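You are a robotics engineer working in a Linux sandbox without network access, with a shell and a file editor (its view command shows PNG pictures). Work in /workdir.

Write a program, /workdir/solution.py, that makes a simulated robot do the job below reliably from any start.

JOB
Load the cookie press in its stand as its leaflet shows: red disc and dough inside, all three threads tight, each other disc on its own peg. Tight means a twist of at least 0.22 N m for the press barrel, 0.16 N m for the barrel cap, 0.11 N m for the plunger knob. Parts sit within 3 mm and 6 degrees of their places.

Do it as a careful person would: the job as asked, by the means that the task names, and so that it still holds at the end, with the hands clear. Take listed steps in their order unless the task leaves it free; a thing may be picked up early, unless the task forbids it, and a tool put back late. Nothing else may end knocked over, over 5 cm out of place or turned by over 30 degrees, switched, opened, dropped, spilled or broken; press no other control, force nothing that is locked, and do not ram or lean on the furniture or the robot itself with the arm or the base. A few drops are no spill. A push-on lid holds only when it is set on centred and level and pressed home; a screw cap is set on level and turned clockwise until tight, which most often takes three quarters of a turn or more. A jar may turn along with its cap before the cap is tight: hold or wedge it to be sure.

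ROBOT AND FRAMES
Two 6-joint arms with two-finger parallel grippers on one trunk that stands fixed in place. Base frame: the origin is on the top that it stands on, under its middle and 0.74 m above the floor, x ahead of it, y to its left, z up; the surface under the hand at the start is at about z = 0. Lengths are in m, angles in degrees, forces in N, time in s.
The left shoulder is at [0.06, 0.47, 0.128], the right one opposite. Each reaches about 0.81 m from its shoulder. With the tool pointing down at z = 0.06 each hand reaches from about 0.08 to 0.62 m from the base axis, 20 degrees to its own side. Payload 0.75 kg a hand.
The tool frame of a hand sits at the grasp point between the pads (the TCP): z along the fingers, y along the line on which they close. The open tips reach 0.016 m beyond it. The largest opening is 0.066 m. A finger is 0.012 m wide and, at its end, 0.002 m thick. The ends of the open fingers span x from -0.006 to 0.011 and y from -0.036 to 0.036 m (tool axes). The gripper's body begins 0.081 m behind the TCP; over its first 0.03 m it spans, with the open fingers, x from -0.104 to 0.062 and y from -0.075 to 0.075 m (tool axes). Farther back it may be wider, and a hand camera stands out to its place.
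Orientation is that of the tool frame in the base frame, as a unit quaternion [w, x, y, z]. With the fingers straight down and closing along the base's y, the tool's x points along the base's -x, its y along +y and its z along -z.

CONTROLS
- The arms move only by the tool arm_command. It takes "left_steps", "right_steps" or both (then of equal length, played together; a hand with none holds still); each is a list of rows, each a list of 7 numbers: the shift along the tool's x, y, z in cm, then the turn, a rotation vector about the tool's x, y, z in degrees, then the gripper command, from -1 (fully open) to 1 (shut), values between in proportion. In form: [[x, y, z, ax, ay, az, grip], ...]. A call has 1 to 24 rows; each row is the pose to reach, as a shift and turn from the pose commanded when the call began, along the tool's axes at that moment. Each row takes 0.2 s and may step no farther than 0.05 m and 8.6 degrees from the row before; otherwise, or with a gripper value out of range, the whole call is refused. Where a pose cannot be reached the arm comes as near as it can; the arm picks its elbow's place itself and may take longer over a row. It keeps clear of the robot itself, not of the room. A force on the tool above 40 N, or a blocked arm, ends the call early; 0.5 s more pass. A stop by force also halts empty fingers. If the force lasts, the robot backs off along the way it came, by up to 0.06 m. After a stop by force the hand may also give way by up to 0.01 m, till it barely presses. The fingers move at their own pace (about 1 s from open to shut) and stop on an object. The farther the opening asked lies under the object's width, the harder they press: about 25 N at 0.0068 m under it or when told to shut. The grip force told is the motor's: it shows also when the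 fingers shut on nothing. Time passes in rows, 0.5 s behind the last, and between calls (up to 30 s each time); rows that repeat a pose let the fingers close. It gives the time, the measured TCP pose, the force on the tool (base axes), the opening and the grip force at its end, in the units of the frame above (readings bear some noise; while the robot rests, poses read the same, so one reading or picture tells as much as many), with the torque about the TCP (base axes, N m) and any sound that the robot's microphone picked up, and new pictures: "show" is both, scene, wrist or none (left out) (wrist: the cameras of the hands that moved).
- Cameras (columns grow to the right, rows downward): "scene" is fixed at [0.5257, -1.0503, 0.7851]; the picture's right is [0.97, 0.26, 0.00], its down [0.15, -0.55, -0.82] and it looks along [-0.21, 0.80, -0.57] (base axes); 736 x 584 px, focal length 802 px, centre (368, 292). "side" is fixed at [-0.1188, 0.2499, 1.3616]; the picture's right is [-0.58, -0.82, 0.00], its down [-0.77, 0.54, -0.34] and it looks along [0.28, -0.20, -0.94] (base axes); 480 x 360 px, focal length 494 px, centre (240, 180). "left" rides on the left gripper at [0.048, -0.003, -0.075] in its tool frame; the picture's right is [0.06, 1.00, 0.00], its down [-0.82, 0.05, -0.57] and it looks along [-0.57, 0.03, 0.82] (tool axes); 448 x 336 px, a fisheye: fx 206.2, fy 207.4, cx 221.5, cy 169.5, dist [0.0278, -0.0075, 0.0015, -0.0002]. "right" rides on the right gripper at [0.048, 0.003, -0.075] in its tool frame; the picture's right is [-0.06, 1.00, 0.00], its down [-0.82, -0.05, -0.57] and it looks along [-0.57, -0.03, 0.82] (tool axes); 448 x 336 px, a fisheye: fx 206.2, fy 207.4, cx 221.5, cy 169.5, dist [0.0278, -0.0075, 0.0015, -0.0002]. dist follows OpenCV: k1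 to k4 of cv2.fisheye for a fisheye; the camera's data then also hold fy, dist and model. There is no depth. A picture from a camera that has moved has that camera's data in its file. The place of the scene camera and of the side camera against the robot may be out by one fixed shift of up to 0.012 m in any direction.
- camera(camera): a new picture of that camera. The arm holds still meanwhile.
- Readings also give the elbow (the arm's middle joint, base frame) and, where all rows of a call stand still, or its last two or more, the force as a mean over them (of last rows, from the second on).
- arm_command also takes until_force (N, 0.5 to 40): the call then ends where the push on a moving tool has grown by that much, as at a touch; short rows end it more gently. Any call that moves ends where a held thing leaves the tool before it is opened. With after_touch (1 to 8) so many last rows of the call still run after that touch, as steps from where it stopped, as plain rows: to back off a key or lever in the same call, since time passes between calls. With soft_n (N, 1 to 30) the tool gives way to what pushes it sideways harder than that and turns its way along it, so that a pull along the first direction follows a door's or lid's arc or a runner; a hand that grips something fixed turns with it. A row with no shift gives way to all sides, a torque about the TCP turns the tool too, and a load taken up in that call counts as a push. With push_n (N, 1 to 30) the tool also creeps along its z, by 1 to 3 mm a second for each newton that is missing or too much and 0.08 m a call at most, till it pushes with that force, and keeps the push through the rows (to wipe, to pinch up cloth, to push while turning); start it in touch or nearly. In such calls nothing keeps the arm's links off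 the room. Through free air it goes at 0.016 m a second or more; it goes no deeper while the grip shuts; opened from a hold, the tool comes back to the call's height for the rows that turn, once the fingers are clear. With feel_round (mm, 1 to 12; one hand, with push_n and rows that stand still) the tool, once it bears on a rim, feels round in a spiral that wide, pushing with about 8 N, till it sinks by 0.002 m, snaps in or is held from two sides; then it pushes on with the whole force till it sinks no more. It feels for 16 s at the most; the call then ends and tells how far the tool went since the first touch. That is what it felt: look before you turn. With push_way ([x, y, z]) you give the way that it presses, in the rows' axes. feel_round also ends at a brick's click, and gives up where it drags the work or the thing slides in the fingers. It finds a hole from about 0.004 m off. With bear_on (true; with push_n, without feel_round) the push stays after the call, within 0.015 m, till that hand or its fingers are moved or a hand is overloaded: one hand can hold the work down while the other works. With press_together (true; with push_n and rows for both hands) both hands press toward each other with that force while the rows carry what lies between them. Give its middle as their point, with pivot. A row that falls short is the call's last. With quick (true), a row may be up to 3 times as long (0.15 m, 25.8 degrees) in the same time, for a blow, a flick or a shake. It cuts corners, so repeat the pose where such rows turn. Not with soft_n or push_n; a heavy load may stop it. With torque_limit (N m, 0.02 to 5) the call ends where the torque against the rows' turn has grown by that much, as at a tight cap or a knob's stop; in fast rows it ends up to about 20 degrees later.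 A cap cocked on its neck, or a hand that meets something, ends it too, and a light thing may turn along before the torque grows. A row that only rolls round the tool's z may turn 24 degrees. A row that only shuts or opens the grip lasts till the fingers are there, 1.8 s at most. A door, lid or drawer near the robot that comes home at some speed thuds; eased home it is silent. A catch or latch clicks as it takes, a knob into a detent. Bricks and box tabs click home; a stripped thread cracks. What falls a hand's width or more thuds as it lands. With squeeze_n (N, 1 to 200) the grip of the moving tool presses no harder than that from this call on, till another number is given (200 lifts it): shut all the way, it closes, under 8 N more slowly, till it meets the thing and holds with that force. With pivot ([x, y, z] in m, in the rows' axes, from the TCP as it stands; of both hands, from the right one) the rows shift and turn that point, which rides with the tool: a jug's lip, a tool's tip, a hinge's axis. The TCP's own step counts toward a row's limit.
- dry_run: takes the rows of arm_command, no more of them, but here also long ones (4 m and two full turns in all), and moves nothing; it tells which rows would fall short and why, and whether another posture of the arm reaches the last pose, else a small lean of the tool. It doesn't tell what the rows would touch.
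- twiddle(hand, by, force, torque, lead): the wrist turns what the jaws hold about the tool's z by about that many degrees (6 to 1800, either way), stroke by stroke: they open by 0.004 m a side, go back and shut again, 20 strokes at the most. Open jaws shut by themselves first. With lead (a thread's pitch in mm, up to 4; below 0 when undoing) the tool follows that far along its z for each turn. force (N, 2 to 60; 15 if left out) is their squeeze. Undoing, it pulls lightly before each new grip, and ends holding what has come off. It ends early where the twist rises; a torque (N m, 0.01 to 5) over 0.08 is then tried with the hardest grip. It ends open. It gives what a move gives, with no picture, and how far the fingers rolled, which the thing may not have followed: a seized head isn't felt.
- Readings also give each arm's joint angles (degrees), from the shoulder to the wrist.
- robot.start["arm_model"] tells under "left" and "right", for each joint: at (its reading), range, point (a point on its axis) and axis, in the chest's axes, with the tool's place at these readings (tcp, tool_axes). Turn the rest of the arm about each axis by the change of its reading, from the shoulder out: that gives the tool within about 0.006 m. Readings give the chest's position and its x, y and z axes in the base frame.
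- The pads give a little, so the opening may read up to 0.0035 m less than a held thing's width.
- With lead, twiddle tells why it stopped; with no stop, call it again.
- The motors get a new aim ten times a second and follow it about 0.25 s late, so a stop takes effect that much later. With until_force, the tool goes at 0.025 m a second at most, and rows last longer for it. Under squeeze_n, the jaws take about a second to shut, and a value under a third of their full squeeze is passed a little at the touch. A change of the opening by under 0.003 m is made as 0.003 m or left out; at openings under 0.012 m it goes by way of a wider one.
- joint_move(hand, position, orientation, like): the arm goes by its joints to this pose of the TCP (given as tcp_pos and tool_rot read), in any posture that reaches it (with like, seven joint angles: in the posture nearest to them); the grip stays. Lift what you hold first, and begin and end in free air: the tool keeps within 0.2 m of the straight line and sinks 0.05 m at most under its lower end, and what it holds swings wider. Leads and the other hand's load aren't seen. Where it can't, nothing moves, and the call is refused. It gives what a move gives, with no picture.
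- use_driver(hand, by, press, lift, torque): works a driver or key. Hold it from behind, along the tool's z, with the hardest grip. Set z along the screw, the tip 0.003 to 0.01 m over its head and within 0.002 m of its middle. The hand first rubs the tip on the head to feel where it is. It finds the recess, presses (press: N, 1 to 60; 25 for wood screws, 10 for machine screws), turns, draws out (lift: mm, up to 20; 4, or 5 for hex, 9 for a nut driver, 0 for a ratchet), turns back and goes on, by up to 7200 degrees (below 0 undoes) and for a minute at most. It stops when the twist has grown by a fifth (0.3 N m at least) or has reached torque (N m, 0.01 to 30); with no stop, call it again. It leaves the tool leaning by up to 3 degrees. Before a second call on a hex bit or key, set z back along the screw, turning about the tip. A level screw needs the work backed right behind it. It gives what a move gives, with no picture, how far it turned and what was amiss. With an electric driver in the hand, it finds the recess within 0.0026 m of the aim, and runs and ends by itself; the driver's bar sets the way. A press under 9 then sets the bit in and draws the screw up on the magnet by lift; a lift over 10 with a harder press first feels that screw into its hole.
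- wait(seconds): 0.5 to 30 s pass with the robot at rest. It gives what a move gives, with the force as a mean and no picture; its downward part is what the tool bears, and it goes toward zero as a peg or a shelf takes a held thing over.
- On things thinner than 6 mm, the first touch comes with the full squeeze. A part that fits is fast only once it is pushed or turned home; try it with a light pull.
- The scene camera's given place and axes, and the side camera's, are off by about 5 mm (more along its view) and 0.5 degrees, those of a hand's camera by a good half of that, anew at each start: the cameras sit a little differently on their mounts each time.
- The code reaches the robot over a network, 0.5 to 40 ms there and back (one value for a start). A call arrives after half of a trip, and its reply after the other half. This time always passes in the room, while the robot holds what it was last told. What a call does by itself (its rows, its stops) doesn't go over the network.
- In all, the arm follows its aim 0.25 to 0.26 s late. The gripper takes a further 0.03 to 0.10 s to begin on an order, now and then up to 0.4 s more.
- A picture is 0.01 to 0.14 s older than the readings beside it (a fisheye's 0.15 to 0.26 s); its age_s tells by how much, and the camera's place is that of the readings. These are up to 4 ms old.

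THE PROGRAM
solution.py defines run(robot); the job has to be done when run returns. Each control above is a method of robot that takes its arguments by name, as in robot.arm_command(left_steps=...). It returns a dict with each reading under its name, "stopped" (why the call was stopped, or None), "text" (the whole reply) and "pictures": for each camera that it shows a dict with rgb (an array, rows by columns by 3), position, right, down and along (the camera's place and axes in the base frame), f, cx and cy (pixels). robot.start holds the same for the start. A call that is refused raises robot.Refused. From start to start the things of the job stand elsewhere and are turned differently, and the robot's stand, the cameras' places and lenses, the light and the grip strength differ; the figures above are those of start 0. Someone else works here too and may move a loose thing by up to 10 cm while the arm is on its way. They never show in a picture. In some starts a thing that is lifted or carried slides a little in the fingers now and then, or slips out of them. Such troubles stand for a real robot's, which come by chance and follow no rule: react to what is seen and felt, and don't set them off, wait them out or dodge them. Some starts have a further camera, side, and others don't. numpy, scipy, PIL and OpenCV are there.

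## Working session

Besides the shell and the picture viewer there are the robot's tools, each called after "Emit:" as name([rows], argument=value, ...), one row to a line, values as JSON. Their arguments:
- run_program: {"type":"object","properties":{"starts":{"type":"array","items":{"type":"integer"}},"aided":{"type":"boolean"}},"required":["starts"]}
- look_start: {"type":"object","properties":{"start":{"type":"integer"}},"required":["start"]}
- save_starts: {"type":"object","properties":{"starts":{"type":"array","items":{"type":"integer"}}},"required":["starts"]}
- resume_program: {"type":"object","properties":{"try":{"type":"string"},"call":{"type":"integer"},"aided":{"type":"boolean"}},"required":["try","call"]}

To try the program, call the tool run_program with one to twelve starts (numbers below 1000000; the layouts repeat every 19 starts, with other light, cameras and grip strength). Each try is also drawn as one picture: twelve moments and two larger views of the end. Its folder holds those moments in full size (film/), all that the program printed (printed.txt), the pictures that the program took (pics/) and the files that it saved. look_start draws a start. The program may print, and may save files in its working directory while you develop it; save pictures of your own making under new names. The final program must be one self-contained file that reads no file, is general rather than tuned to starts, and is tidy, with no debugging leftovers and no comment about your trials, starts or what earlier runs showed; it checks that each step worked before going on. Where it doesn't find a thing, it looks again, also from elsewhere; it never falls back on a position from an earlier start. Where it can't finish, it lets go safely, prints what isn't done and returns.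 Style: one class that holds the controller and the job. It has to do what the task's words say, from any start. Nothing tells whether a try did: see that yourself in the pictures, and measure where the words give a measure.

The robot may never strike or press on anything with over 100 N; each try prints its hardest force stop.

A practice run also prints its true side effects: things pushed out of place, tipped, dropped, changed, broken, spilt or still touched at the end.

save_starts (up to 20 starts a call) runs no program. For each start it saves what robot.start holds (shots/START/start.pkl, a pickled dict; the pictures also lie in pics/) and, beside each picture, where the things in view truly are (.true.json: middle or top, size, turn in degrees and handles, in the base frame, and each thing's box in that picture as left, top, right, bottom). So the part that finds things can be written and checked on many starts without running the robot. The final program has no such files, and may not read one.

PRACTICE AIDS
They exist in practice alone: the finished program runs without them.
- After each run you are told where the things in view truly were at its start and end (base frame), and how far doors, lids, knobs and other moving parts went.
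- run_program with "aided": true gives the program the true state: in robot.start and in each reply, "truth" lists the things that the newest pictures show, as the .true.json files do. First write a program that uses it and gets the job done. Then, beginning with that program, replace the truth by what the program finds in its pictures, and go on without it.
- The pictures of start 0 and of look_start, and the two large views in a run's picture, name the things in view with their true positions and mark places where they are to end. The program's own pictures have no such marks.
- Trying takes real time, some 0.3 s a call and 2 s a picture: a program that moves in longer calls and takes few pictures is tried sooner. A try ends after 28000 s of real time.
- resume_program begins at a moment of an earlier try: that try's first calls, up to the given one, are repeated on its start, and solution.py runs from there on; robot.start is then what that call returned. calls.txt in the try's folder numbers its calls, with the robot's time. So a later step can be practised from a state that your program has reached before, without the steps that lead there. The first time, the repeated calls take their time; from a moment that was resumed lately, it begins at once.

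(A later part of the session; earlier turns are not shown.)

```bash
cd /workdir && cat src/c_motion.py
```

```text
class CookiePressLoader:
    """Drives both arms through the job."""

    def __init__(self, robot):
        self.robot = robot
        self.arms = [self.describe_arm(name, robot.start) for name in ("left", "right")]
        self.reply = None
        self.note(robot.start)
        self.stand = None
        self.leaflet = None
        self.places = {}
        self.placed = []
        self.tight = []
        self.lost = set()
        self.trays = []
        self.barrel_end_known = False

    # ------------------------------------------------------------ kinematics
    # Joint angles here are true ones: the readings plus the offsets that calibration finds.

    @staticmethod
    def describe_arm(name, start):
        model = start["arm_model"][name]
        points = np.array(model["point"])
        upper = points[3] - points[1]
        side = np.sign(points[1][1])
        sign = np.where([1, 0, 0, 1, 0, 1], np.sign(model["axis"][0][2]), 1)
        return SimpleNamespace(
            name=name, side=side, sign=sign, shoulder=points[1] + np.round(start["chest position"], 3),
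            upper=length(upper), crank=np.arccos(upper[2] / length(upper)) - model["at"][1] * DEG,
            fore=length(points[5] - points[3]), hand=length(model["tcp"] - points[5]),
            limits=np.sort(np.array(model["range"])[JOINTS] * DEG * sign[:, None], axis=1),
            offsets=np.zeros(6), mount=np.zeros(6), calibrated=False, learnt_lag=np.zeros((2, 6)),
            read=None, aim=None, gap=OPENING, grip=-1.0, held=None, grasp=None, view=None)

    @staticmethod
    def chain(arm, q):
        """The elbow, the wrist and the tool's pose."""
        swing = turn_z(q[0])
        elbow = arm.shoulder + arm.upper * (swing @ turn_y(q[1] + arm.crank))[:, 2]
        fore = swing @ turn_y(q[1] + q[2])
        wrist = elbow + arm.fore * fore[:, 2]
        axes = fore @ turn_z(q[3]) @ turn_y(q[4]) @ turn_z(q[5])
        return elbow, wrist, pose(wrist + arm.hand * axes[:, 2], axes)

    def forward(self, arm, q):
        return self.chain(arm, q)[2]

    @staticmethod
    def reach(arm, bend=LEAST_BEND):
        return np.sqrt(arm.upper ** 2 + arm.fore ** 2 + 2 * arm.upper * arm.fore * np.cos(bend))

    @staticmethod
    def wrist_joints(arm, wrist):
        """The first three joint angles that put the wrist at a point within reach."""
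        way = wrist - arm.shoulder
        bend = np.arccos(np.clip((way @ way - arm.upper ** 2 - arm.fore ** 2) / (2 * arm.upper * arm.fore), -1, 1))
        lean = np.arctan2(length(way[:2]), way[2]) - np.arctan2(arm.fore * np.sin(bend), arm.upper + arm.fore * np.cos(bend))
        return np.array([heading(way), lean - arm.crank, bend + arm.crank])

    def solve(self, arm, tool, near=None, bend=LEAST_BEND):
        """Joint angles for a tool pose, in the posture nearest to `near`; None if there are none."""
        wrist = tool[:3, 3] - arm.hand * tool[:3, 2]
        if length(wrist - arm.shoulder) > self.reach(arm, bend) + 1e-9:
            return None
        first = self.wrist_joints(arm, wrist)
        rest = (turn_z(first[0]) @ turn_y(first[1] + first[2])).T @ tool[:3, :3]
        roll, pitch, spin = heading(rest[:, 2]), np.arccos(np.clip(rest[2, 2], -1, 1)), np.arctan2(rest[2, 1], -rest[2, 0])
        postures = [np.r_[first, roll, pitch, spin], np.r_[first, wrapped(roll + np.pi), -pitch, wrapped(spin + np.pi)]]
        near = np.zeros(6) if near is None else near
        q = min(postures, key=lambda each: abs(each[3] - near[3]))
        return q if (np.abs(q - arm.offsets - arm.limits.mean(1)) < np.ptp(arm.limits, axis=1) / 2 - 2 * DEG).all() else None

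    def lag(self, arm, q):
        """How far weight and friction leave each joint from its aim, after a falling and a rising move."""
        def height(q):
            elbow, wrist, tool = self.chain(arm, q)
            return 0.3 * elbow[2] + 0.2 * wrist[2] + 0.5 * tool[2, 3]

        levers = np.array([height(q) - height(q + 1e-4 * e) for e in np.eye(6)]) / 1e-4
        return BARE_LAG + LOAD_LAG * levers + arm.learnt_lag

    def joints(self, arm):
        return arm.read + arm.offsets

    def tool(self, arm):
        return self.forward(arm, self.joints(arm))

    def other(self, arm):
        return self.arms[arm is self.arms[0]]

    # ------------------------------------------------------------ talking to the robot

    def note(self, reply):
        """Take in a reply's readings; the tool's position sharpens the rounded joint angles."""
        self.reply = reply
        for arm in self.arms:
            q = np.array(reply[arm.name + "_joint angles"])[JOINTS] * DEG * arm.sign
            at = self.forward(arm, q)[:3, 3]
            slopes = np.stack([(self.forward(arm, q + 1e-5 * e)[:3, 3] - at) / 1e-5 for e in np.eye(6)], axis=1)
            arm.read = q + slopes.T @ np.linalg.solve(slopes @ slopes.T + 0.02 * np.eye(3), reply[arm.name + "_tcp_pos"] - at)
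            arm.gap = reply[arm.name + "_finger_gap"]
            if arm.aim is None:
                arm.aim = arm.read - self.lag(arm, arm.read).mean(0)
        for arm in self.arms:
            if arm.held and arm.gap < 0.6 * PARTS[arm.held].width:
                name, arm.held = arm.held, None
                self.lose(name)
                raise Trouble(f"the {name} part slipped from the fingers")
            if arm.held:
                self.places[arm.held] = self.tool(arm) @ arm.grasp

    def lose(self, name):
        """Note that a part has to be looked for, first on the table under its last place."""
        self.lost.add(name)
        self.places[name] = on_table(*self.places[name][:2, 3])

    def send(self, arm, aims, **options):
        """Play joint aims, in the readings' terms, as rows. Returns why they ended early, or None."""
        fine = [arm.aim]
        for q in aims:
            step = as_nudge(inverse(self.forward(arm, fine[-1])) @ self.forward(arm, q))
            fine.extend(np.linspace(fine[-1], q, 2 + int(max(length(step[:3]) / 0.04, length(step[3:]) / (7.5 * DEG))))[1:])
        for first in range(1, len(fine), 24):
            batch = fine[first:first + 24]
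            origin = inverse(self.forward(arm, arm.aim))
            steps = [as_nudge(origin @ self.forward(arm, q)) for q in batch]
            rows = [[*(100 * step[:3]).tolist(), *(step[3:] / DEG).tolist(), arm.grip] for step in steps]
            reply = self.robot.arm_command(**{arm.name + "_steps": rows}, **options)
            ended = reply["stopped"] or ("out of reach" if "out of reach" in reply["text"] else None)
            arm.aim = None if ended else batch[-1]
            self.note(reply)
            if ended:
                return ended
        return None

    def follow(self, arm, path, free=True, **options):
        """Move through true joint angles, aiming each joint ahead by its friction.

        In free air the friction is learnt from where the joints come to rest.
        """
        aims, aim, at, rising = [], arm.aim, arm.read, np.full(6, -1)
        for q in path:
            q = q - arm.offsets
            moves = np.abs(q - at) > np.array([0.025, 0.025, 0.04, 0.08, 0.06, 0.25]) * DEG
            rising = np.where(moves, q > at, rising)
            aim = np.where(moves, q - self.lag(arm, q)[rising, np.arange(6)], aim)
            at = np.where(moves, q, at)
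            aims.append(aim)
        ended = self.send(arm, aims + aims[-1:], **options)
        if free and ended:
            raise Trouble(f"the {arm.name} arm was stopped: {ended}")
        if free:
            joints = np.flatnonzero(rising >= 0)
            arm.learnt_lag[rising[joints], joints] += 0.8 * (arm.read - at)[joints]
            arm.learnt_lag = np.clip(arm.learnt_lag, -1.5 * DEG, 1.5 * DEG)
        return ended

    def straight(self, arm, q, goal, step=0.02):
        """Joint angles along a straight line of the tool from `q` to a pose; None if out of reach."""
        start = self.forward(arm, q)
        way = as_nudge(inverse(start) @ goal)
        count = int(np.ceil(max(length(way[:3]) / step, length(way[3:]) / (5 * DEG), 1)))
        path = [q]
        for k in range(1, count + 1):
            path.append(self.solve(arm, start @ nudge(way * k / count), path[-1], bend=0.5 * LEAST_BEND))
            if path[-1] is None or np.abs(path[-1] - path[-2]).max() > 25 * DEG:
                return None
        return path[1:]

    def glide(self, arm, goal, step=0.02, free=True):
        path = self.straight(arm, self.joints(arm), goal, step)
        if path is None:
            raise Trouble(f"the {arm.name} arm cannot reach {goal[:3, 3].round(3)}")
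        return self.follow(arm, path, free)

    def miss(self, arm, goal, point=(0, 0, 0)):
        """Where a point that rides with the tool is, against where it would be at the goal."""
        return apply(self.tool(arm), point) - apply(goal, point)

    def settle(self, arm, goal, within=0.0007, point=(0, 0, 0), back=0.012 * UP):
        """Bring a point of the tool to rest at its goal; its height counts less.

        Small corrections make the joints stick and jump, so each new try backs off and comes in again.
        """
        for attempt in range(6):
            path = [self.joints(arm)]
            if attempt or (self.miss(arm, goal) @ back < 0.5 * back @ back):
                path += self.straight(arm, path[0], shifted(goal, back)) or []
                path.append(path[-1])
            approach = self.straight(arm, path[-1], goal, 0.005)
            if approach is None:
                raise Trouble(f"the {arm.name} arm cannot reach {goal[:3, 3].round(3)}")
            self.follow(arm, path[1:] + approach)
            if length(self.miss(arm, goal, point) * (1, 1, 0.3)) < within * (1 + 0.15 * attempt):
                break

    def press(self, arm, depth):
        """Aim lower by `depth`, whatever the tool is touching."""
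        q = self.joints(arm)
        lower = self.solve(arm, shifted(self.tool(arm), -depth * UP), q, bend=0)
        self.send(arm, [arm.aim + (0 if lower is None else lower - q)] * 2)

    def sink(self, arm, goal, step=0.005):
        """Go down to a pose, and press on a little if the tool stays high. Returns how high it stays."""
        if self.miss(arm, goal)[2] > 0.004:
            self.glide(arm, goal, step, free=False)
        for _ in range(3):
            if 0.001 < self.miss(arm, goal)[2] < 0.008:
                self.press(arm, min(self.miss(arm, goal)[2], 0.002))
        return self.miss(arm, goal)[2]

    def swing(self, arm, q, splits=2):
        """Go to joint angles by the joints; this also tells exactly where the arm is aimed."""
        arm.learnt_lag[:] = 0
        aim = q - arm.offsets - self.lag(arm, q)[(q > self.joints(arm)).astype(int), np.arange(6)]
        tool = self.forward(arm, aim)
        try:
            reply = self.robot.joint_move(
                hand=arm.name, position=tool[:3, 3].tolist(),
                orientation=np.roll(Rotation.from_matrix(tool[:3, :3]).as_quat(), 1).tolist(),
                like=np.insert(aim * arm.sign / DEG, 2, 0).tolist())
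        except self.robot.Refused:
            if splits:
                for stop in ((self.joints(arm) + q) / 2, q):
                    self.swing(arm, stop, splits - 1)
            else:
                self.follow(arm, [q])
            return
        arm.aim = None
        self.note(reply)
        if reply["stopped"] or np.abs(self.joints(arm) - q).max() > 20 * DEG:
            raise Trouble(f"the {arm.name} arm did not arrive: {reply['stopped']}")
        arm.aim = aim

    def set_fingers(self, arm, gap, squeeze=200):
        arm.grip = float(np.clip(1 - 2 * gap / OPENING, -1, 1))
        return self.send(arm, [arm.aim] * 4, squeeze_n=squeeze)

    # ------------------------------------------------------------ keeping clear

    def spheres(self, arm, q, gap=None):
        """Spheres that cover the arm, the hand and what it holds."""
        elbow, wrist, tool = self.chain(arm, q)
        finger = FINGER_SPHERES + (0, (arm.gap if gap is None else gap) / 2, 0, 0)
        local = [BODY_SPHERES, np.stack([finger, finger * (1, -1, 1, 1)], axis=1).reshape(-1, 4)]
        if arm.held:
            part = PARTS[arm.held]
            heights = np.linspace(0.008, part.height - 0.008, 1 + int(part.height / 0.025))
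            rim = circle(part.radius - 0.008, 0, None, count=8).points
            points = apply(arm.grasp, (rim + heights[:, None, None] * UP).reshape(-1, 3))
            local.append(np.c_[points, np.full(len(points), 0.009)])
        local = np.vstack(local)
        corner = arm.shoulder + arm.upper * (turn_z(q[0]) @ turn_y(q[1]))[:, 2]
        return np.vstack([np.r_[corner, 0.02], np.c_[np.linspace(elbow, wrist, 8)[:-1], np.full(7, 0.04)],
                          np.c_[apply(tool, local[:, :3]), local[:, 3]]])

    def clearance(self, arm, path, ignore=(), gap=None, landing=False):
        """For each posture of a path, the least distance of the arm from the room and the robot.

        When `landing`, the fingertips and what they hold may come down to the table or the stand.
        """
        own = np.array([self.spheres(arm, q, gap) for q in path])
        excused = 0.02 * landing * (own[..., 3] < 0.01)
        points, other = own[..., :3], self.other(arm)

        def from_box(frame, half, top):
            local = apply(inverse(frame), points)
            return length(np.maximum(np.abs(local) - (*half, top), 0))

        def from_post(centre, radius, top):
            return np.hypot(np.maximum(length(points[..., :2] - centre[:2]) - radius, 0), np.maximum(points[..., 2] - top, 0))

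        rooms = [points[..., 2] + excused, ROOM[0] - points[..., 0], ROOM[1] - np.abs(points[..., 1])]
        for each in self.arms:
            rooms += [from_post(each.shoulder, 0.105, 0.015), from_post(each.shoulder, 0.07, 0.15)]
        balls = MAST_SPHERES if "arm" in ignore else np.vstack([MAST_SPHERES, self.spheres(other, self.joints(other))])
        rooms.append((length(points[:, :, None] - balls[:, :3]) - balls[:, 3]).min(-1))
        ahead, aside, up = np.moveaxis(apply(inverse(on_table(0.42, 0) if self.leaflet is None else self.leaflet), points), -1, 0)
        before = (up * LEAFLET_DEPTH - ahead * LEAFLET_HEIGHT) / np.hypot(LEAFLET_DEPTH, LEAFLET_HEIGHT)
        beside = 0 if self.leaflet is None else np.maximum(np.abs(aside) - LEAFLET_HALF_WIDTH, 0)
        rooms.append(np.hypot(np.maximum(np.maximum(before, up - LEAFLET_HEIGHT), 0), beside))
        rooms.append(np.maximum(points[..., 1] - TABLE[0, 1] + 0.04, points[..., 2] - 0.16))
        if not self.places:
            rooms.append(points[..., 2] - 0.09)
        if self.stand is not None and "stand" not in ignore:
            rooms.append(from_box(self.stand, STAND_HALF, STAND_TOP) + excused)
            rooms += [from_post(apply(self.stand, (*peg, 0)), BOSS_RADIUS, PEG_TOP)
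                      for name, peg in PEGS.items() if name not in ignore]
        for name, frame in self.places.items():
            if name not in ignore and name != arm.held:
                part = PARTS[name]
                local = apply(inverse(frame), points)
                beyond = np.abs(local[..., 2] - part.height / 2) - part.height / 2
                rooms.append(np.hypot(np.maximum(length(local[..., :2]) - part.radius, 0), np.maximum(beyond, 0)))
        return (np.min(rooms, axis=0) - own[..., 3]).min(1)

    def raised(self, arm, q, rise, tuck=0.0):
        """A posture with the wrist higher by `rise`, and drawn in by `tuck` or as far as that needs."""
        way = self.chain(arm, q)[1] - arm.shoulder + rise * UP
        out = min(length(way[:2]) - tuck, np.sqrt(max(self.reach(arm) ** 2 - way[2] ** 2, 0)))
        first = self.wrist_joints(arm, arm.shoulder + turn_z(q[0]) @ (max(out, 0.15), 0, way[2]))
        pitch = q[4] + (q[1] + q[2] - first[1] - first[2]) * np.cos(q[3])
        return np.r_[first, q[3], np.clip(pitch, *(arm.limits[4] + (6 * DEG, -6 * DEG))), q[5]]

    def travel(self, arm, goal, margin=0.025):
        """Go to a posture: up, across and down, as low as keeps clear of everything.

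        Loose parts may have been moved, so a long way leads over the tallest of them.
        """
        start = self.joints(arm)
        first, last = (self.forward(arm, q)[:3, 3] for q in (start, goal))
        heights = first[2], last[2]
        tops = [frame[2, 3] + PARTS[name].height * frame[2, 2] + 0.03 * np.sin(tilt(frame)) + 0.015
                for name, frame in self.places.items() if name != arm.held and not self.on_stand(frame)]
        floor = max(tops, default=0) if length((last - first)[:2]) > 0.05 else 0
        ends = np.minimum(self.clearance(arm, [start, goal]) - 0.004, margin)
        best, route = -np.inf, None
        for tuck, level in [(t, z) for t in (0, 0.08) for z in (0.0, 0.09, 0.13, 0.17, 0.21, 0.25, 0.3, 0.35)]:
            up, down = ([self.raised(arm, q, max(level - z, 0) * share, tuck * share ** 2)
                         for share in np.linspace(0, 1, 2 + int((max(level - z, 0) + 2 * tuck) / 0.025))]
                        for q, z in zip((start, goal), heights))
            across = np.linspace(up[-1], down[-1], 3 + int(length(up[-1] - down[-1]) / (4 * DEG)))
            travelled = np.array([self.forward(arm, q)[:3, 3] for q in across])
            wanted = np.minimum(np.minimum(ends[0] + 0.3 * length(travelled - first), ends[1] + 0.3 * length(travelled - last)), margin)
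            lowest = min((self.spheres(arm, q) @ (0, 0, 1, -1)).min() for q in across)
            spare = min((self.clearance(arm, across) - wanted).min(), self.clearance(arm, up).min() - ends[0],
                        self.clearance(arm, down).min() - ends[1], 0.1 * (lowest - floor))
            if spare > best:
                best, route = spare, (up, down)
            if spare >= 0:
                break
        if best < -0.6 * margin:
            raise Trouble(f"the {arm.name} arm has no clear way")
        up, down = route
        if np.abs(up[-1] - start).max() > DEG:
            self.follow(arm, up[1:])
        parts = 1 + int(abs(down[-1][0] - up[-1][0]) / (60 * DEG))
        for q in np.linspace(up[-1], down[-1], parts + 1)[1:]:
            self.swing(arm, q)
        if np.abs(down[-1] - goal).max() > DEG:
            self.follow(arm, down[-2::-1])

    def park(self, arm):
        """Draw an arm back to its own side of the table."""
        q = self.solve(arm, pose(arm.shoulder + (0.22, -0.06 * arm.side, 0.14), pointing(-15 * DEG * arm.side)))
        if np.abs(q - self.joints(arm)).max() > 5 * DEG:
            self.travel(arm, q)
```

```bash
cd /workdir && cat src/b_vision.py src/b_vision2.py
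```

```text
# ---------------------------------------------------------------- cameras

def project(view, points):
    """Pixels of points in a fisheye picture."""
    local = (points - view.pose[:3, 3]) @ view.pose[:3, :3]
    radius = np.hypot(local[..., 0], local[..., 1]) + 1e-12
    angle = np.arctan2(radius, local[..., 2])
    bent = angle * np.polyval(view.lens, np.minimum(angle, 1.6) ** 2)
    return view.centre + view.focal * local[..., :2] * (bent / radius)[..., None]


def sample(image, pixels):
    """Bilinear samples of an image at a two-dimensional array of pixels; zero outside it."""
    pixels = pixels.astype(np.float32)
    return cv2.remap(image, pixels[..., 0], pixels[..., 1], cv2.INTER_LINEAR)


def blurred(image, sigma):
    return cv2.GaussianBlur(image, (0, 0), sigma)


def open_pixels(view, tool, gap):
    """One where the picture shows the room, zero on the fingers and outside the lens's circle."""
    rows, columns = view.rgb.shape[:2]
    mask = np.zeros((rows, columns), np.uint8)
    cv2.circle(mask, tuple(int(c) for c in view.centre), int(1.1 * view.focal[0]), 1, -1)
    corners = FINGER_OUTLINE + (0, gap / 2, 0)
    outline = np.linspace(corners, np.roll(corners, -1, 0), 8, axis=1).reshape(-1, 3)
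    for side in (-1, 1):
        cv2.fillPoly(mask, [project(view, apply(tool, outline * (1, side, 1))).round().astype(np.int32)], 0)
    return cv2.erode(mask, np.ones((2 * view.margin + 1,) * 2, np.uint8)).astype(np.float32)


def balanced(rgb, free):
    """The picture with its greys made neutral."""
    rgb = rgb.astype(np.float32)
    pixels = rgb[::3, ::3][free[::3, ::3] > 0]
    greys = pixels[(np.ptp(pixels, axis=1) < 0.2 * pixels.max(1)) & (pixels.max(1) < 245) & (pixels.min(1) > 50)]
    if len(greys) < 200:
        return rgb
    tint = np.median(greys / greys.mean(1, keepdims=True), axis=0)
    return (rgb / tint).astype(np.float32)


def channel(view, name):
    """An image that is bright where the picture has the named colour."""
    r, g, b = view.rgb[..., 0], view.rgb[..., 1], view.rgb[..., 2]
    return {"light": lambda: (r + g + b) / 3, "dark": lambda: -(r + g + b) / 3, "wood": lambda: r - b,
            "red": lambda: r - 1.5 * g + 0.5 * b, "green": lambda: g - np.maximum(r, b), "blue": lambda: b - g,
            "yellow": lambda: np.minimum(r, g) - b}[name]()


def hide(view, points):
    """The same view with the outline of some points masked."""
    hull = cv2.convexHull(project(view, points).round().astype(np.int32))
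    cover = cv2.dilate(cv2.fillConvexPoly(np.zeros_like(view.free), hull, 1), np.ones((5, 5)))
    return SimpleNamespace(**{**vars(view), "free": view.free * (1 - cover)})


def hull_points(name):
    """Points that enclose a part."""
    part = PARTS[name]
    profile = np.array(PROFILES[name]) / 1e3 if name in PROFILES else [(part.radius, 0), (part.radius, part.height)]
    return np.vstack([circle(radius, z, None, count=16).points for radius, z in profile])


def tint(view, colour, frame, radius):
    """How strongly a circle on a level surface has a colour, point by point."""
    pixels = project(view, apply(frame, circle(radius, 0, None, count=24).points))[None]
    return (sample(channel(view, colour), pixels) / (sample(channel(view, "light"), pixels) + 10))[0]


# ---------------------------------------------------------------- fitting shapes to edges
# A shape is a function from the eye's place in its own frame to the curves that show from
# there. A curve runs so that its colour lies on the left, seen from the eye.

def curve(points, tangents, colour, weight=1.0, signed=True):
    return SimpleNamespace(points=points, tangents=tangents, colour=colour, weight=weight, signed=signed)


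def line(start, end, colour, weight=1.0, signed=True, spacing=0.005):
    start, end = np.array(start, float), np.array(end, float)
    count = max(2, int(length(end - start) / spacing))
    points = start + (np.arange(count)[:, None] + 0.5) / count * (end - start)
    return curve(points, np.tile(end - start, (count, 1)), colour, weight, signed)


def circle(radius, z, colour, inside=True, weight=1.0, signed=True, centre=(0, 0), shown=None, count=60):
    """A circle seen from above, with its colour inside or outside; `shown` picks points by place and outward way."""
    angles = np.arange(count) * 2 * np.pi / count
    outward = np.c_[np.cos(angles), np.sin(angles), np.zeros(count)]
    points = radius * outward + (*centre, z)
    keep = shown(points, outward) if shown else slice(None)
    return curve(points[keep], np.cross(UP, outward)[keep] * (1 if inside else -1), colour, weight, signed)


def outline(eye, profile, colour, weight=1.0, signed=True):
    """The outline of a solid turned about z; its profile (radius, z in mm) runs from foot to top."""
    profile = np.array([(0, profile[0][1]), *profile, (0, profile[-1][1])]) / 1e3
    normals = np.diff(profile, axis=0)[:, ::-1] * (1, -1)

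    def facing(points, outward, k):
        return ((eye - points) * (normals[k, 0] * outward + normals[k, 1] * UP)).sum(1) > 0

    curves = [circle(*profile[k], colour, upper, weight, signed, count=int(16 + 1600 * profile[k, 0]),
                     shown=lambda p, o: (facing(p, o, k) == upper) & (facing(p, o, k - 1) != upper))
              for k in range(1, len(profile) - 1) for upper in (True, False)]
    for low, high, normal in zip(profile[1:-2], profile[2:-1], normals[1:-1]):
        cosine = (low[0] - normal[1] / normal[0] * (eye[2] - low[1])) / (length(eye[:2]) + 1e-9)
        for side in (1, -1) if abs(cosine) < 1 else ():
            outward = turn_z(heading(eye) + side * np.arccos(cosine))[:, 0]
            ends = [radius * outward + z * UP for radius, z in (low, high)]
            curves.append(line(*ends[::side], colour, weight, signed, 0.004))
    for each in curves:
        rays = (eye - each.points)[:, None]
        crossings = each.points[:, None] + rays * ((profile[:, 1] - each.points[:, 2:]) / (rays[..., 2] + 1e-9))[..., None]
        bare = (length(crossings[..., :2]) > profile[:, 0] - 1e-4).all(1)
        each.points, each.tangents = each.points[bare], each.tangents[bare]
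    return curves


def stand_shape(eye):
    corners = np.c_[STAND_HALF * [(-1, -1), (1, -1), (1, 1), (-1, 1)], np.full(4, STAND_TOP)]
    curves = []
    for start, end in zip(corners, np.roll(corners, -1, 0)):
        facing = (eye - start) @ np.cross(end - start, UP) / length(end - start) / length(eye)
        if not 0 < facing < 0.15:
            curves.append(line(start, end, "wood"))
        if facing > 0.15:
            curves.append(line(start * (1, 1, 0), end * (1, 1, 0), "wood", 0.2))
    curves.append(circle(WELL_RADIUS, STAND_TOP, "light", inside=False, centre=(WELL_X, 0), count=48))
    return curves + [circle(BOSS_RADIUS, BOSS_TOP, "light", weight=0.5, centre=peg, count=20) for peg in PEGS.values()]


def part_shape(name):
    """The edges by which a part is known."""
    def near(points, outward, eye):
        return ((eye - points) * outward).sum(1) > 0.3 * length(eye - points)

    def ring(eye):
        return [circle(0.0306, 0.02, "light"), circle(0.0272, 0.02, "light", inside=False)]

    def barrel(eye):
        return [circle(0.0265, z + 0.0017 * way, "dark", way < 0, shown=lambda p, o: near(p, o, eye))
                for z in (0.018, 0.082) for way in (-1, 1)]

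    def plunger(eye):
        profile = PROFILES["plunger"]
        return [circle(*np.array(profile[1]) / 1e3, "light")] + outline(eye, profile[2:], "light", 0.5, False)

    def cap(eye):
        return outline(eye, PROFILES["cap"], "red") + [circle(0.0065, 0.017, "red", inside=False, count=16)]

    colour = {"dough": "wood", "knob": "dark"}.get(name, name)
    return {"ring": ring, "barrel": barrel, "plunger": plunger, "cap": cap}.get(name, lambda eye: outline(eye, PROFILES[name], colour))


def rod_shape(eye):
    """The sides of the plunger's rod, where they show against the cap."""
    return [curve(each.points, -each.tangents, "red") for each in outline(eye, [(5.8, 51), (5.8, 76)], "red")[-2:]]


def squashed(shape, way, share):
    """A shape pressed flatter by `share` along a unit vector."""
    return lambda eye: [curve(each.points - share * np.outer(each.points @ way, way), each.tangents, each.colour)
                        for each in shape(eye)]


def find_edges(view, shape, frame, reach):
    """For each point of a shape: the strongest edge within `reach` pixels across its curve."""
    steps = np.arange(-reach - 1, reach + 1.01, 0.5)
    images, found = {}, []
    for each in shape(apply(inverse(frame), view.pose[:3, 3])):
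        if not len(each.points):
            continue
        if each.colour not in images:
            images[each.colour] = blurred(channel(view, each.colour), max(0.5, reach / 10))
        pixels = project(view, apply(frame, each.points))
        along = project(view, apply(frame, each.points + 1e-4 * each.tangents)) - pixels
        along /= length(along)[:, None] + 1e-15
        across = along[:, ::-1] * (-1, 1)
        probes = pixels[:, None] + steps[:, None] * across[:, None]
        profile = sum(sample(images[each.colour], probes + k * along[:, None]) for k in (-1, 0, 1)) / 3
        slope = (profile[:, :-4] - profile[:, 4:]) / 2
        free = sample(view.free, probes)[:, 2:-2] > 0.99
        slope = (slope if each.signed else np.abs(slope)) * free
        peak = np.argmax(slope * np.exp(-0.5 * (steps[2:-2] / reach) ** 2), axis=1)
        inner = np.clip(peak, 1, slope.shape[1] - 2)
        before, top, after = (slope[np.arange(len(peak)), inner + k] for k in (-1, 0, 1))
        offset = steps[inner + 2] + np.clip(0.25 * (before - after) / np.minimum(before - 2 * top + after, -1e-6), -0.4, 0.4)
        visible = free[:, slope.shape[1] // 2] * each.weight
        strength = np.clip((top - 1.2) / 5, 0, 1) * (peak == inner) * (before > 0) * (after > 0)
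        found.append((each.points, pixels + offset[:, None] * across, across, visible, strength))
    return [np.concatenate(column) for column in zip(*found)]


def fit(views, shape, frame, doubt, reaches=(8, 4, 2.5, 2.5), pivot=None):
    """Move a shape's pose till its curves lie on the pictures' edges.

    `doubt` is the spread of the first guess: three shifts and three turns in the frame `pivot`.
    `share` in the result is the part of the visible outline that fits.
    """
    pivot = pose(frame[:3, 3]) if pivot is None else pivot
    local = inverse(pivot) @ frame
    prior = 1 / np.asarray(doubt, float) ** 2
    x = np.zeros(6)
    for reach in reaches:
        edges = [(view, *find_edges(view, shape, pivot @ nudge(x) @ local, reach)) for view in views]
        visible, strength = (np.concatenate([each[k] for each in edges]) for k in (4, 5))

        def misses(x):
            moved = pivot @ nudge(x) @ local
            return np.concatenate([((project(view, apply(moved, points)) - pixels) * across).sum(1)
                                   for view, points, pixels, across, _, _ in edges])

        miss = misses(x)
        slopes = np.stack([(misses(x + 1e-5 * e) - miss) / 1e-5 for e in np.eye(6)], axis=1)
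        step = np.zeros(6)
        for scale in reach * np.array([0.8, 0.5, 0.3, 0.2, 0.2]):
            weights = visible * strength / (1 + ((miss + slopes @ step) / scale) ** 2) / (0.25 * reach) ** 2
            information = slopes.T @ (slopes * weights[:, None])
            step = -np.linalg.solve(information + np.diag(prior), slopes.T @ (weights * miss) + prior * x)
        x = x + step
    support = (visible * np.minimum(2 * strength, 1) * (np.abs(misses(x)) < 1.0)).sum()
    return SimpleNamespace(pose=pivot @ nudge(x) @ local, information=information, support=support,
                           share=support / max(visible.sum(), 1), visible=visible.sum())


# ---------------------------------------------------------------- searching the table

def table_grid(cell, z, bounds=TABLE):
    x, y = np.meshgrid(*(np.arange(bounds[0][k], bounds[1][k], cell) for k in (0, 1)))
    return np.stack([x, y, np.full(x.shape, z)], axis=-1)


def kernel_grid(cell, radius):
    steps = np.arange(-int(radius / cell), int(radius / cell) + 1) * cell
    return np.meshgrid(steps, steps)


def matched(image, kernel):
    return cv2.filter2D(image.astype(np.float32), -1, kernel.astype(np.float32), borderType=cv2.BORDER_CONSTANT)


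def is_wood(rgb):
    r, g, b = rgb[..., 0], rgb[..., 1], rgb[..., 2]
    return (r - b > 0.3 * r + 4) & (g - b > 0.3 * (r - b)) & (g - b < 0.72 * (r - b))


def stand_guess(view):
    """The pose at which the stand's top covers the most wood in one picture, up to a half turn."""
    cell = 0.005
    grid = table_grid(cell, STAND_TOP)
    pixels = project(view, grid)
    wood = np.where(is_wood(sample(view.rgb, pixels)), 1.0, -1.0) * (sample(view.free, pixels) > 0.99)
    x, y = kernel_grid(cell, 0.16)
    best, guess = -np.inf, None
    for yaw in np.arange(0, 180, 4) * DEG:
        beyond = np.maximum(np.abs(x * np.cos(yaw) + y * np.sin(yaw)) - STAND_HALF[0],
                            np.abs(y * np.cos(yaw) - x * np.sin(yaw)) - STAND_HALF[1])
        score = matched(wood, (beyond < 0) - 0.7 * ((beyond > 0) & (beyond < 0.02)))
        if score.max() > best:
            best, guess = score.max(), on_table(*grid.reshape(-1, 3)[score.argmax(), :2], yaw)
    return guess


def leaflet_shape(eye):
    foot = np.array([[0, LEAFLET_HALF_WIDTH, 0], [0, -LEAFLET_HALF_WIDTH, 0]])
    rise = 0.2 * np.array([LEAFLET_DEPTH, 0, LEAFLET_HEIGHT])
    return [line(foot[0], foot[1], "light", spacing=0.02), line(foot[0] + rise, foot[0], "light", spacing=0.012),
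            line(foot[1], foot[1] + rise, "light", spacing=0.012)]


def likely_poses(views, shape, rest, yaws=(0,), bounds=TABLE, cell=0.002, count=4):
    """Where on the table the pictures agree best with a shape that rests in the pose `rest`, best first."""
    curves = shape(apply(inverse(rest), UP))
    marks = [(each.colour, point, np.cross(UP, rest[:3, :3] @ tangent)) for each in curves
             for point, tangent in zip(apply(rest, each.points), each.tangents)]
    marks = [mark for mark in marks if length(mark[2]) > 1e-6]
    marks = marks[::1 + len(marks) // 36]
    border = int(max(length(point[:2]) for _, point, _ in marks) / cell) + 3
    padded = bounds + border * cell * np.array([[-1], [1]])
    grid = table_grid(cell, 0, padded)[border:-border, border:-border]
    rows, columns = grid.shape[:2]
    scores, weights = np.zeros((len(yaws), rows, columns), np.float32), np.full((rows, columns), 0.05, np.float32)

    def window(image, shift):
        column, row = np.round(shift[:2] / cell).astype(int) + border
        return image[row:row + rows, column:column + columns]

    for view in views:
        planes = {}
        for colour, z in {(colour, round(point[2], 3)) for colour, point, _ in marks}:
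            pixels = project(view, table_grid(cell, z, padded))
            image = sample(blurred(channel(view, colour), 0.6), pixels)
            planes[colour, z] = [cv2.Sobel(image, -1, *order, scale=1 / 8) * (sample(view.free, pixels) > 0.99)
                                 for order in ((1, 0), (0, 1))]
        weight = sample(view.free, project(view, grid + rest[2, 3] * UP)) * (0.3 / length(grid - view.pose[:3, 3])) ** 4
        weights += weight
        for score, yaw in zip(scores, yaws):
            total = np.zeros((rows, columns), np.float32)
            for colour, point, inward in marks:
                way = turn_z(yaw) @ inward / length(inward)
                along_x, along_y = (window(image, turn_z(yaw) @ point) for image in planes[colour, round(point[2], 3)])
                across = cv2.addWeighted(along_x, way[0], along_y, way[1], 0)
                along = cv2.addWeighted(along_x, way[1], along_y, -way[0], 0)
                total += np.clip((across - np.abs(along)) / 4, 0, 1)
            score += weight * cv2.dilate(total, np.ones((3, 3))) / len(marks)
    scores /= weights
    poses = []
    for _ in range(count):
        turned, row, column = np.unravel_index(scores.argmax(), scores.shape)
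        poses.append((scores.max(), on_table(*grid[row, column, :2], yaws[turned]) @ rest))
        scores[:, length(grid - grid[row, column]) < 0.02] = 0
    return poses
```

```bash
cd /workdir && cat src/d_see.py src/d_see2.py
```

```text
    # ------------------------------------------------------------ seeing

    def look(self, arm):
        """A picture from a hand's camera, taken at rest."""
        self.note(self.robot.wait(seconds=0.5))
        picture = self.robot.camera(camera=arm.name)["pictures"][arm.name]
        axes = Rotation.from_matrix(np.c_[picture["right"], picture["down"], picture["along"]]).as_matrix()
        view = SimpleNamespace(
            arm=arm, read=arm.read, rgb=picture["rgb"], margin=3 if arm.calibrated else 9,
            seat=inverse(self.forward(arm, arm.read)) @ pose(picture["position"], axes),
            focal=np.array([picture["f"], picture["fy"]]), centre=np.array([picture["cx"], picture["cy"]]),
            lens=np.r_[picture["dist"][::-1], 1.0])
        view.pose = self.camera_pose(view, arm.offsets, arm.mount)
        view.tool = self.tool(arm)
        view.free = open_pixels(view, view.tool, arm.gap)
        view.rgb = balanced(view.rgb, view.free)
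        arm.view = view
        return view

    def camera_pose(self, view, offsets, mount):
        return self.forward(view.arm, view.read + offsets) @ view.seat @ nudge(mount)

    def viewpoint(self, arm, target, axes, distance, sight=(-0.27, 0, 0.96)):
        """A clear posture with these tool axes that has a point along `sight` from the camera, or None."""
        q = self.solve(arm, pose(target - axes @ (CAMERA + distance * np.array(sight)), axes))
        return q if q is not None and abs(q[4]) > 15 * DEG and self.clearance(arm, [q])[0] > 0.025 else None

    def overlook(self, arm, target, distances, pitches=(0, 15, 30, 45), yaw=None):
        """A picture of a point, taken past the fingers and past what they hold."""
        yaw = self.bearing(arm, target) if yaw is None else yaw
        sights = [(-0.1, 0.56, 0.82), (-0.1, -0.56, 0.82)] if arm.held else [(-0.27, 0, 0.96)]
        for aside, pitch, distance, sight in product((0, 30, -30, 60, -60), pitches, distances, sights):
            q = self.viewpoint(arm, target, pointing(yaw + aside * DEG, pitch * DEG), distance, sight)
            if q is not None:
                self.travel(arm, q)
                arm.view = self.without(self.look(arm), [arm.held] if arm.held else [])
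                return arm.view
        raise Trouble(f"the {arm.name} camera has no view of {target.round(2)}")

    def without(self, view, names):
        for name in names:
            view = hide(view, apply(self.places[name], hull_points(name)))
        return view

    def bearing(self, arm, point):
        return heading(point[:2] - arm.shoulder[:2])

    def sight_stand(self, view, guess=None):
        """The stand's pose as one picture shows it, or None."""
        if guess is None:
            guess = stand_guess(view)
            guesses, reaches = [guess, guess @ on_table(0, 0, np.pi)], (14, 10, 6, 4, 2.5, 2.5)
        else:
            guesses, reaches = [guess], (10, 6, 4, 2.5, 2.5)
        fits = [fit([view], stand_shape, each, [0.02] * 3 + [0.08] * 3, reaches) for each in guesses]
        best = max(fits, key=lambda each: each.support)
        return best if best.support > 85 and best.share > 0.72 else None

    def adjust(self, sightings):
        """Fit joint offsets, camera mounts and the stand's place to its sightings; returns how far each is off."""
        stand = self.stand
        spread = np.r_[np.tile(np.r_[np.array([1, 1, 1.5, 3, 3, 3]) * DEG, 0.002, 0.002, 0.003, [0.4 * DEG] * 3], 2), 1, 1, 1]

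        def errors(x):
            frame = on_table(*x[24:26]) @ stand @ on_table(0, 0, x[26])
            rows = []
            for view, seen, weight in sightings:
                own = x[:12] if view.arm is self.arms[0] else x[12:24]
                measured = self.camera_pose(view, own[:6], own[6:]) @ seen
                error = weight @ np.r_[frame[:3, 3] - measured[:3, 3], as_nudge(frame @ inverse(measured))[3:]]
                rows.append(error / (1 + error @ error / 30) ** 0.25)
            return np.r_[np.concatenate(rows), x / spread]

        start = np.r_[np.concatenate([np.r_[arm.offsets, arm.mount] for arm in self.arms]), 0, 0, 0]
        result = least_squares(errors, start, x_scale=np.minimum(spread, 0.01), max_nfev=12)
        for arm, own in zip(self.arms, result.x[:24].reshape(2, 12)):
            arm.offsets, arm.mount = own[:6], own[6:]
        self.stand = on_table(*result.x[24:26]) @ stand @ on_table(0, 0, result.x[26])
        return np.array([length((self.camera_pose(view, view.arm.offsets, view.arm.mount) @ seen - self.stand)[:2, 3])
                         for view, seen, _ in sightings])

    def record(self, view, sighting):
        """What `adjust` needs of a sighting: the stand in the camera's frame and the weight of that."""
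        floor = np.diag([0.00015] * 3 + [0.05 * DEG] * 3) ** 2
        spread = np.linalg.inv(sighting.information + np.eye(6)) + floor
        return view, inverse(view.pose) @ sighting.pose, np.linalg.cholesky(np.linalg.inv(spread)).T

    def find_stand(self, arm):
        """Look over the table from one place after another till the stand shows whole."""
        targets = [np.array([x, y * arm.side, 0]) for x, y in ((0.27, 0), (0.25, 0.12), (0.35, 0), (0.17, 0), (0.3, -0.1), (0.3, 0.25))]
        if self.stand is not None:
            targets.insert(0, self.stand[:3, 3])
        for target in targets:
            for _ in range(2):
                postures = [self.viewpoint(arm, target, pointing(self.bearing(arm, target), pitch * DEG), distance)
                            for pitch in (0, 10, 20, 30) for distance in (0.3, 0.26, 0.34)]
                postures = [q for q in postures if q is not None]
                if not postures:
                    break
                self.travel(arm, postures[0])
                view = self.look(arm)
                sighting = self.sight_stand(view)
                if sighting:
                    return view, sighting
                target = stand_guess(view)[:3, 3]
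        raise Trouble("the stand is not to be seen")

    def show_stand(self, arm, sightings):
        """Show a hand's camera the stand from many sides; False if the stand has moved meanwhile."""
        for spin, pitch, lean in ((0, 10, 25), (60, 30, 10), (115, 5, 0), (60, 0, -15), (0, 40, 0), (0, -8, 0),
                                  (-60, 0, 15), (-115, 5, 0), (-60, 30, -10), (0, 10, -25)):
            target = apply(self.stand, STAND_TOP * UP)
            postures = [self.viewpoint(arm, target, turn_z(self.bearing(arm, target)) @ turn((lean * DEG, 0, 0))
                                       @ pointing(0, (pitch + more) * DEG) @ turn_z(spin * DEG), distance)
                        for more in (0, 8, 16, 24) for distance in (0.23, 0.26, 0.3)]
            postures = [q for q in postures if q is not None]
            if postures:
                self.travel(arm, postures[0])
                view = self.look(arm)
                sighting = self.sight_stand(view, self.stand) or self.sight_stand(view)
                if sighting:
                    sightings.append(self.record(view, sighting))
                    if self.adjust(sightings).max() > 0.012:
                        return False
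        return sum(view.arm is arm for view, _, _ in sightings) > 5

    def calibrate(self):
        """Learn how the readings are off. The first arm also looks last, to be sure that the stand kept still."""
        for _ in range(5):
            sightings = []
            for turn_number, arm in enumerate(self.arms + self.arms[:1]):
                self.park(self.other(arm))
                view, sighting = self.find_stand(arm)
                if not sightings:
                    self.stand = on_table(*sighting.pose[:2, 3], heading(sighting.pose[:, 0]))
                sightings.append(self.record(view, sighting))
                misfits = self.adjust(sightings)
                if turn_number == 2 and misfits[-1] < 0.002 and np.sort(misfits)[-3] < 0.002:
                    return
                if turn_number == 2 or not self.show_stand(arm, sightings):
                    break
                arm.calibrated = True
        raise Trouble("the arms could not be calibrated")

    # ------------------------------------------------------------ finding and measuring things

    def survey(self, shift=0.0):
        """Look over the whole table and find the leaflet and every loose part."""
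        views = []
        for arm in self.arms:
            self.park(self.other(arm))
            for x, y in ((0.56, 0), (0.5, 0.1), (0.5, 0.3), (0.3, 0.3), (0.3, 0.1), (0.1, 0.1)):
                with suppress(Trouble):
                    target = np.array([x + shift, (y + shift) * arm.side, 0])
                    views.append(self.overlook(arm, target, (0.32, 0.36), (0, 10, 20, 30, 40, 50)))
        if self.leaflet is None:
            guesses = likely_poses(views, leaflet_shape, pose(), np.arange(-14, 15, 2) * DEG, LEAFLET_AREA, 0.004)
            fits = [fit(views, leaflet_shape, guess, (0.01, 0.02, 1e-4, 1e-4, 1e-4, 0.05)) for _, guess in guesses]
            self.leaflet = max(fits, key=lambda each: each.support).pose
        loose = [name for name in PARTS if name not in self.placed and all(arm.held != name for arm in self.arms)]
        return [name for name in loose if not self.spot(views, name)]

    def spot(self, views, name, bounds=TABLE):
        """Search pictures for a loose part and note its place; False if it isn't there."""
        across, up = np.meshgrid(np.linspace(-1, 1, 9), np.linspace(0, 1, 7))
        sheet = np.stack([up * LEAFLET_DEPTH, across * LEAFLET_HALF_WIDTH, up * LEAFLET_HEIGHT], axis=-1).reshape(-1, 3)
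        views = [self.without(hide(view, apply(self.leaflet, sheet)), self.placed) for view in views]
        shape, best, place = part_shape(name), 0.75, None
        for rest, yaws in resting_poses(name):
            for score, guess in likely_poses(views, shape, rest, yaws, bounds, count=8):
                centre = middle(name, guess)
                rim = centre + circle(0.03, 0, None, count=12).points
                showing = [view for view in views if sample(view.free, project(view, rim)[None]).mean() > 0.8]
                fits = [fit([view], shape, guess, LOOSE, (4, 2.5, 2.5), pose(centre))
                        for view in sorted(showing, key=lambda view: length(view.pose[:3, 3] - centre))[:2]]
                merit = np.mean([each.share for each in fits]) + 0.3 * score if fits else 0
                if merit > best:
                    best, place = merit, max(fits, key=lambda each: each.support).pose
        if place is None:
            return False
        if name == "barrel" and place[:3, 2] @ self.places.get(name, place)[:3, 2] < 0:
            place = place @ END_FOR_END
        self.places[name] = place
        self.lost.discard(name)
        return True

    def search(self, arm, name):
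        """Find a part that isn't where it was: first near there, then all over the table."""
        with suppress(Trouble, KeyError):
            centre = middle(name, self.places[name]) * (1, 1, 0)
            views = [self.look(arm), self.overlook(arm, centre, (0.3, 0.26, 0.34))]
            if self.spot(views, name, centre[:2] + [[-0.16], [0.16]]):
                return
        if all(name in self.survey(shift) for shift in (0.0, 0.05, -0.05)):
            raise Trouble(f"the {name} part is not to be seen")

    def sight(self, view, name, doubt):
        """A part's pose as a picture shows it, or None if it isn't near its place."""
        frame = self.places[name]
        fits = [fit([view], part_shape(name), frame, doubt, reaches) for reaches in ((5, 2.5, 2.5), (14, 8, 4, 2.5, 2.5))]
        best = max(fits, key=lambda each: each.support)
        return best.pose if best.share > 0.55 and best.visible > 8 else None

    def sight_held(self, arm):
        """Measure how the held part sits between the pads; False if the picture doesn't tell."""
        view, shape = self.look(arm), part_shape(arm.held)
        if arm.held == "dough":
            shape = squashed(shape, arm.grasp[1, :3], max(0.99 - arm.gap / (2 * PARTS["dough"].radius), 0))
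        fits = [fit([view], shape, view.tool @ arm.grasp, GRIPPED, reaches, view.tool @ pose(PAD))
                for reaches in ((6, 3, 2.5), (24, 14, 8, 4, 2.5))]
        best = max(fits, key=lambda each: each.support)
        if best.share > 0.55:
            arm.grasp, self.places[arm.held] = inverse(view.tool) @ best.pose, best.pose
        return best.share > 0.55

    def sight_rod(self, arm):
        """Measure the plunger's rod across the line of sight of the last picture, and return its place."""
        view, frame = self.without(arm.view, [arm.held]), self.places["plunger"]
        pivot = on_table(*frame[:2, 3], heading(frame[:3, 3] - view.pose[:3, 3]))
        seen = fit([view], rod_shape, frame, (1e-4, 0.003, 1e-4, 1e-4, 1e-4, 1e-4), (9, 5, 2.5, 2.5), pivot)
        if seen.support > 3:
            self.places["plunger"] = seen.pose
        return self.places["plunger"][:3, 3].copy()

    def fit_stand(self, view):
        level = on_table(*self.stand[:2, 3], heading(self.stand[:, 0]))
        return fit([self.without(view, self.placed)], stand_shape, level, (0.01, 0.01, 0.001, 0.003, 0.003, 0.05))

    def stand_has_moved(self, arm):
        """Whether the last picture, taken past a held part, shows that the stand isn't at its place."""
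        seen = self.fit_stand(self.without(arm.view, [arm.held]))
        return seen.visible > 20 and (seen.share < 0.4 or length((seen.pose - self.stand)[:2, 3]) > 0.008)

    def track_stand(self, view):
        """Update the place of the stand and of all that is on it; False if it isn't near its place."""
        seen = self.fit_stand(view)
        if seen.share < 0.65 or seen.support < 25:
            return False
        self.move_stand(seen.pose)
        return True

    def move_stand(self, frame):
        stand = on_table(*frame[:2, 3], heading(frame[:, 0]), frame[2, 3])
        for name in self.placed:
            self.places[name] = stand @ inverse(self.stand) @ self.places[name]
        self.stand = stand

    def view_stand(self, arm, point, pitches, yaw=None):
        """A close picture of a point of the stand's frame, wherever the stand may have got to."""
        for _ in range(3):
            view = self.overlook(arm, apply(self.stand, point), (0.17, 0.2, 0.24, 0.28), pitches, yaw)
            if self.track_stand(view):
                return view
            self.move_stand(self.find_stand(arm)[1].pose)
        raise Trouble("the stand does not keep its place")

    def sight_placed(self, view, name):
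        """Measure a part that is in the stand, and return the middle of its top."""
        seen = self.sight(view, name, SEATED)
        if seen is None:
            raise Trouble(f"the {name} part is not in its place")
        self.places[name][:2, 3] = apply(seen, PARTS[name].height * UP)[:2]
        return self.places[name][:2, 3].copy()

    def is_seated(self, arm, name):
        """Look whether a part sits in its place. If it lies near it instead, that is noted."""
        part = PARTS[name]
        seat = THREADS[name].seat if name in self.tight else part.seat
        view = self.view_stand(arm, np.array([*PEGS.get(name, (WELL_X, 0)), seat + part.height / 2]), (30, 15, 45, 0))
        self.places[name] = frame = self.home(name, seat)
        if name in ("red", "dough"):
            disc = np.median(tint(view, "red", self.home("red", PARTS["dough"].seat), 0.019))
            if name == "red":
                return disc > 0.6 and (tint(view, "red", self.home("red", PARTS["red"].rim), 0.03) > 0.8).mean() < 0.2
            return disc < 0.16 and np.median(tint(view, "wood", shifted(frame, part.height * UP), 0.01)) > 0.15
        seen = self.sight(view, name, JUST_PUT)
        if seen is None:
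            return False
        error = seen[:3, 3] - frame[:3, 3]
        if length(error[:2]) < 0.0035 and abs(error[2]) < 0.0045 and tilt(seen) < 5 * DEG:
            return True
        self.places[name] = seen
        return False
```

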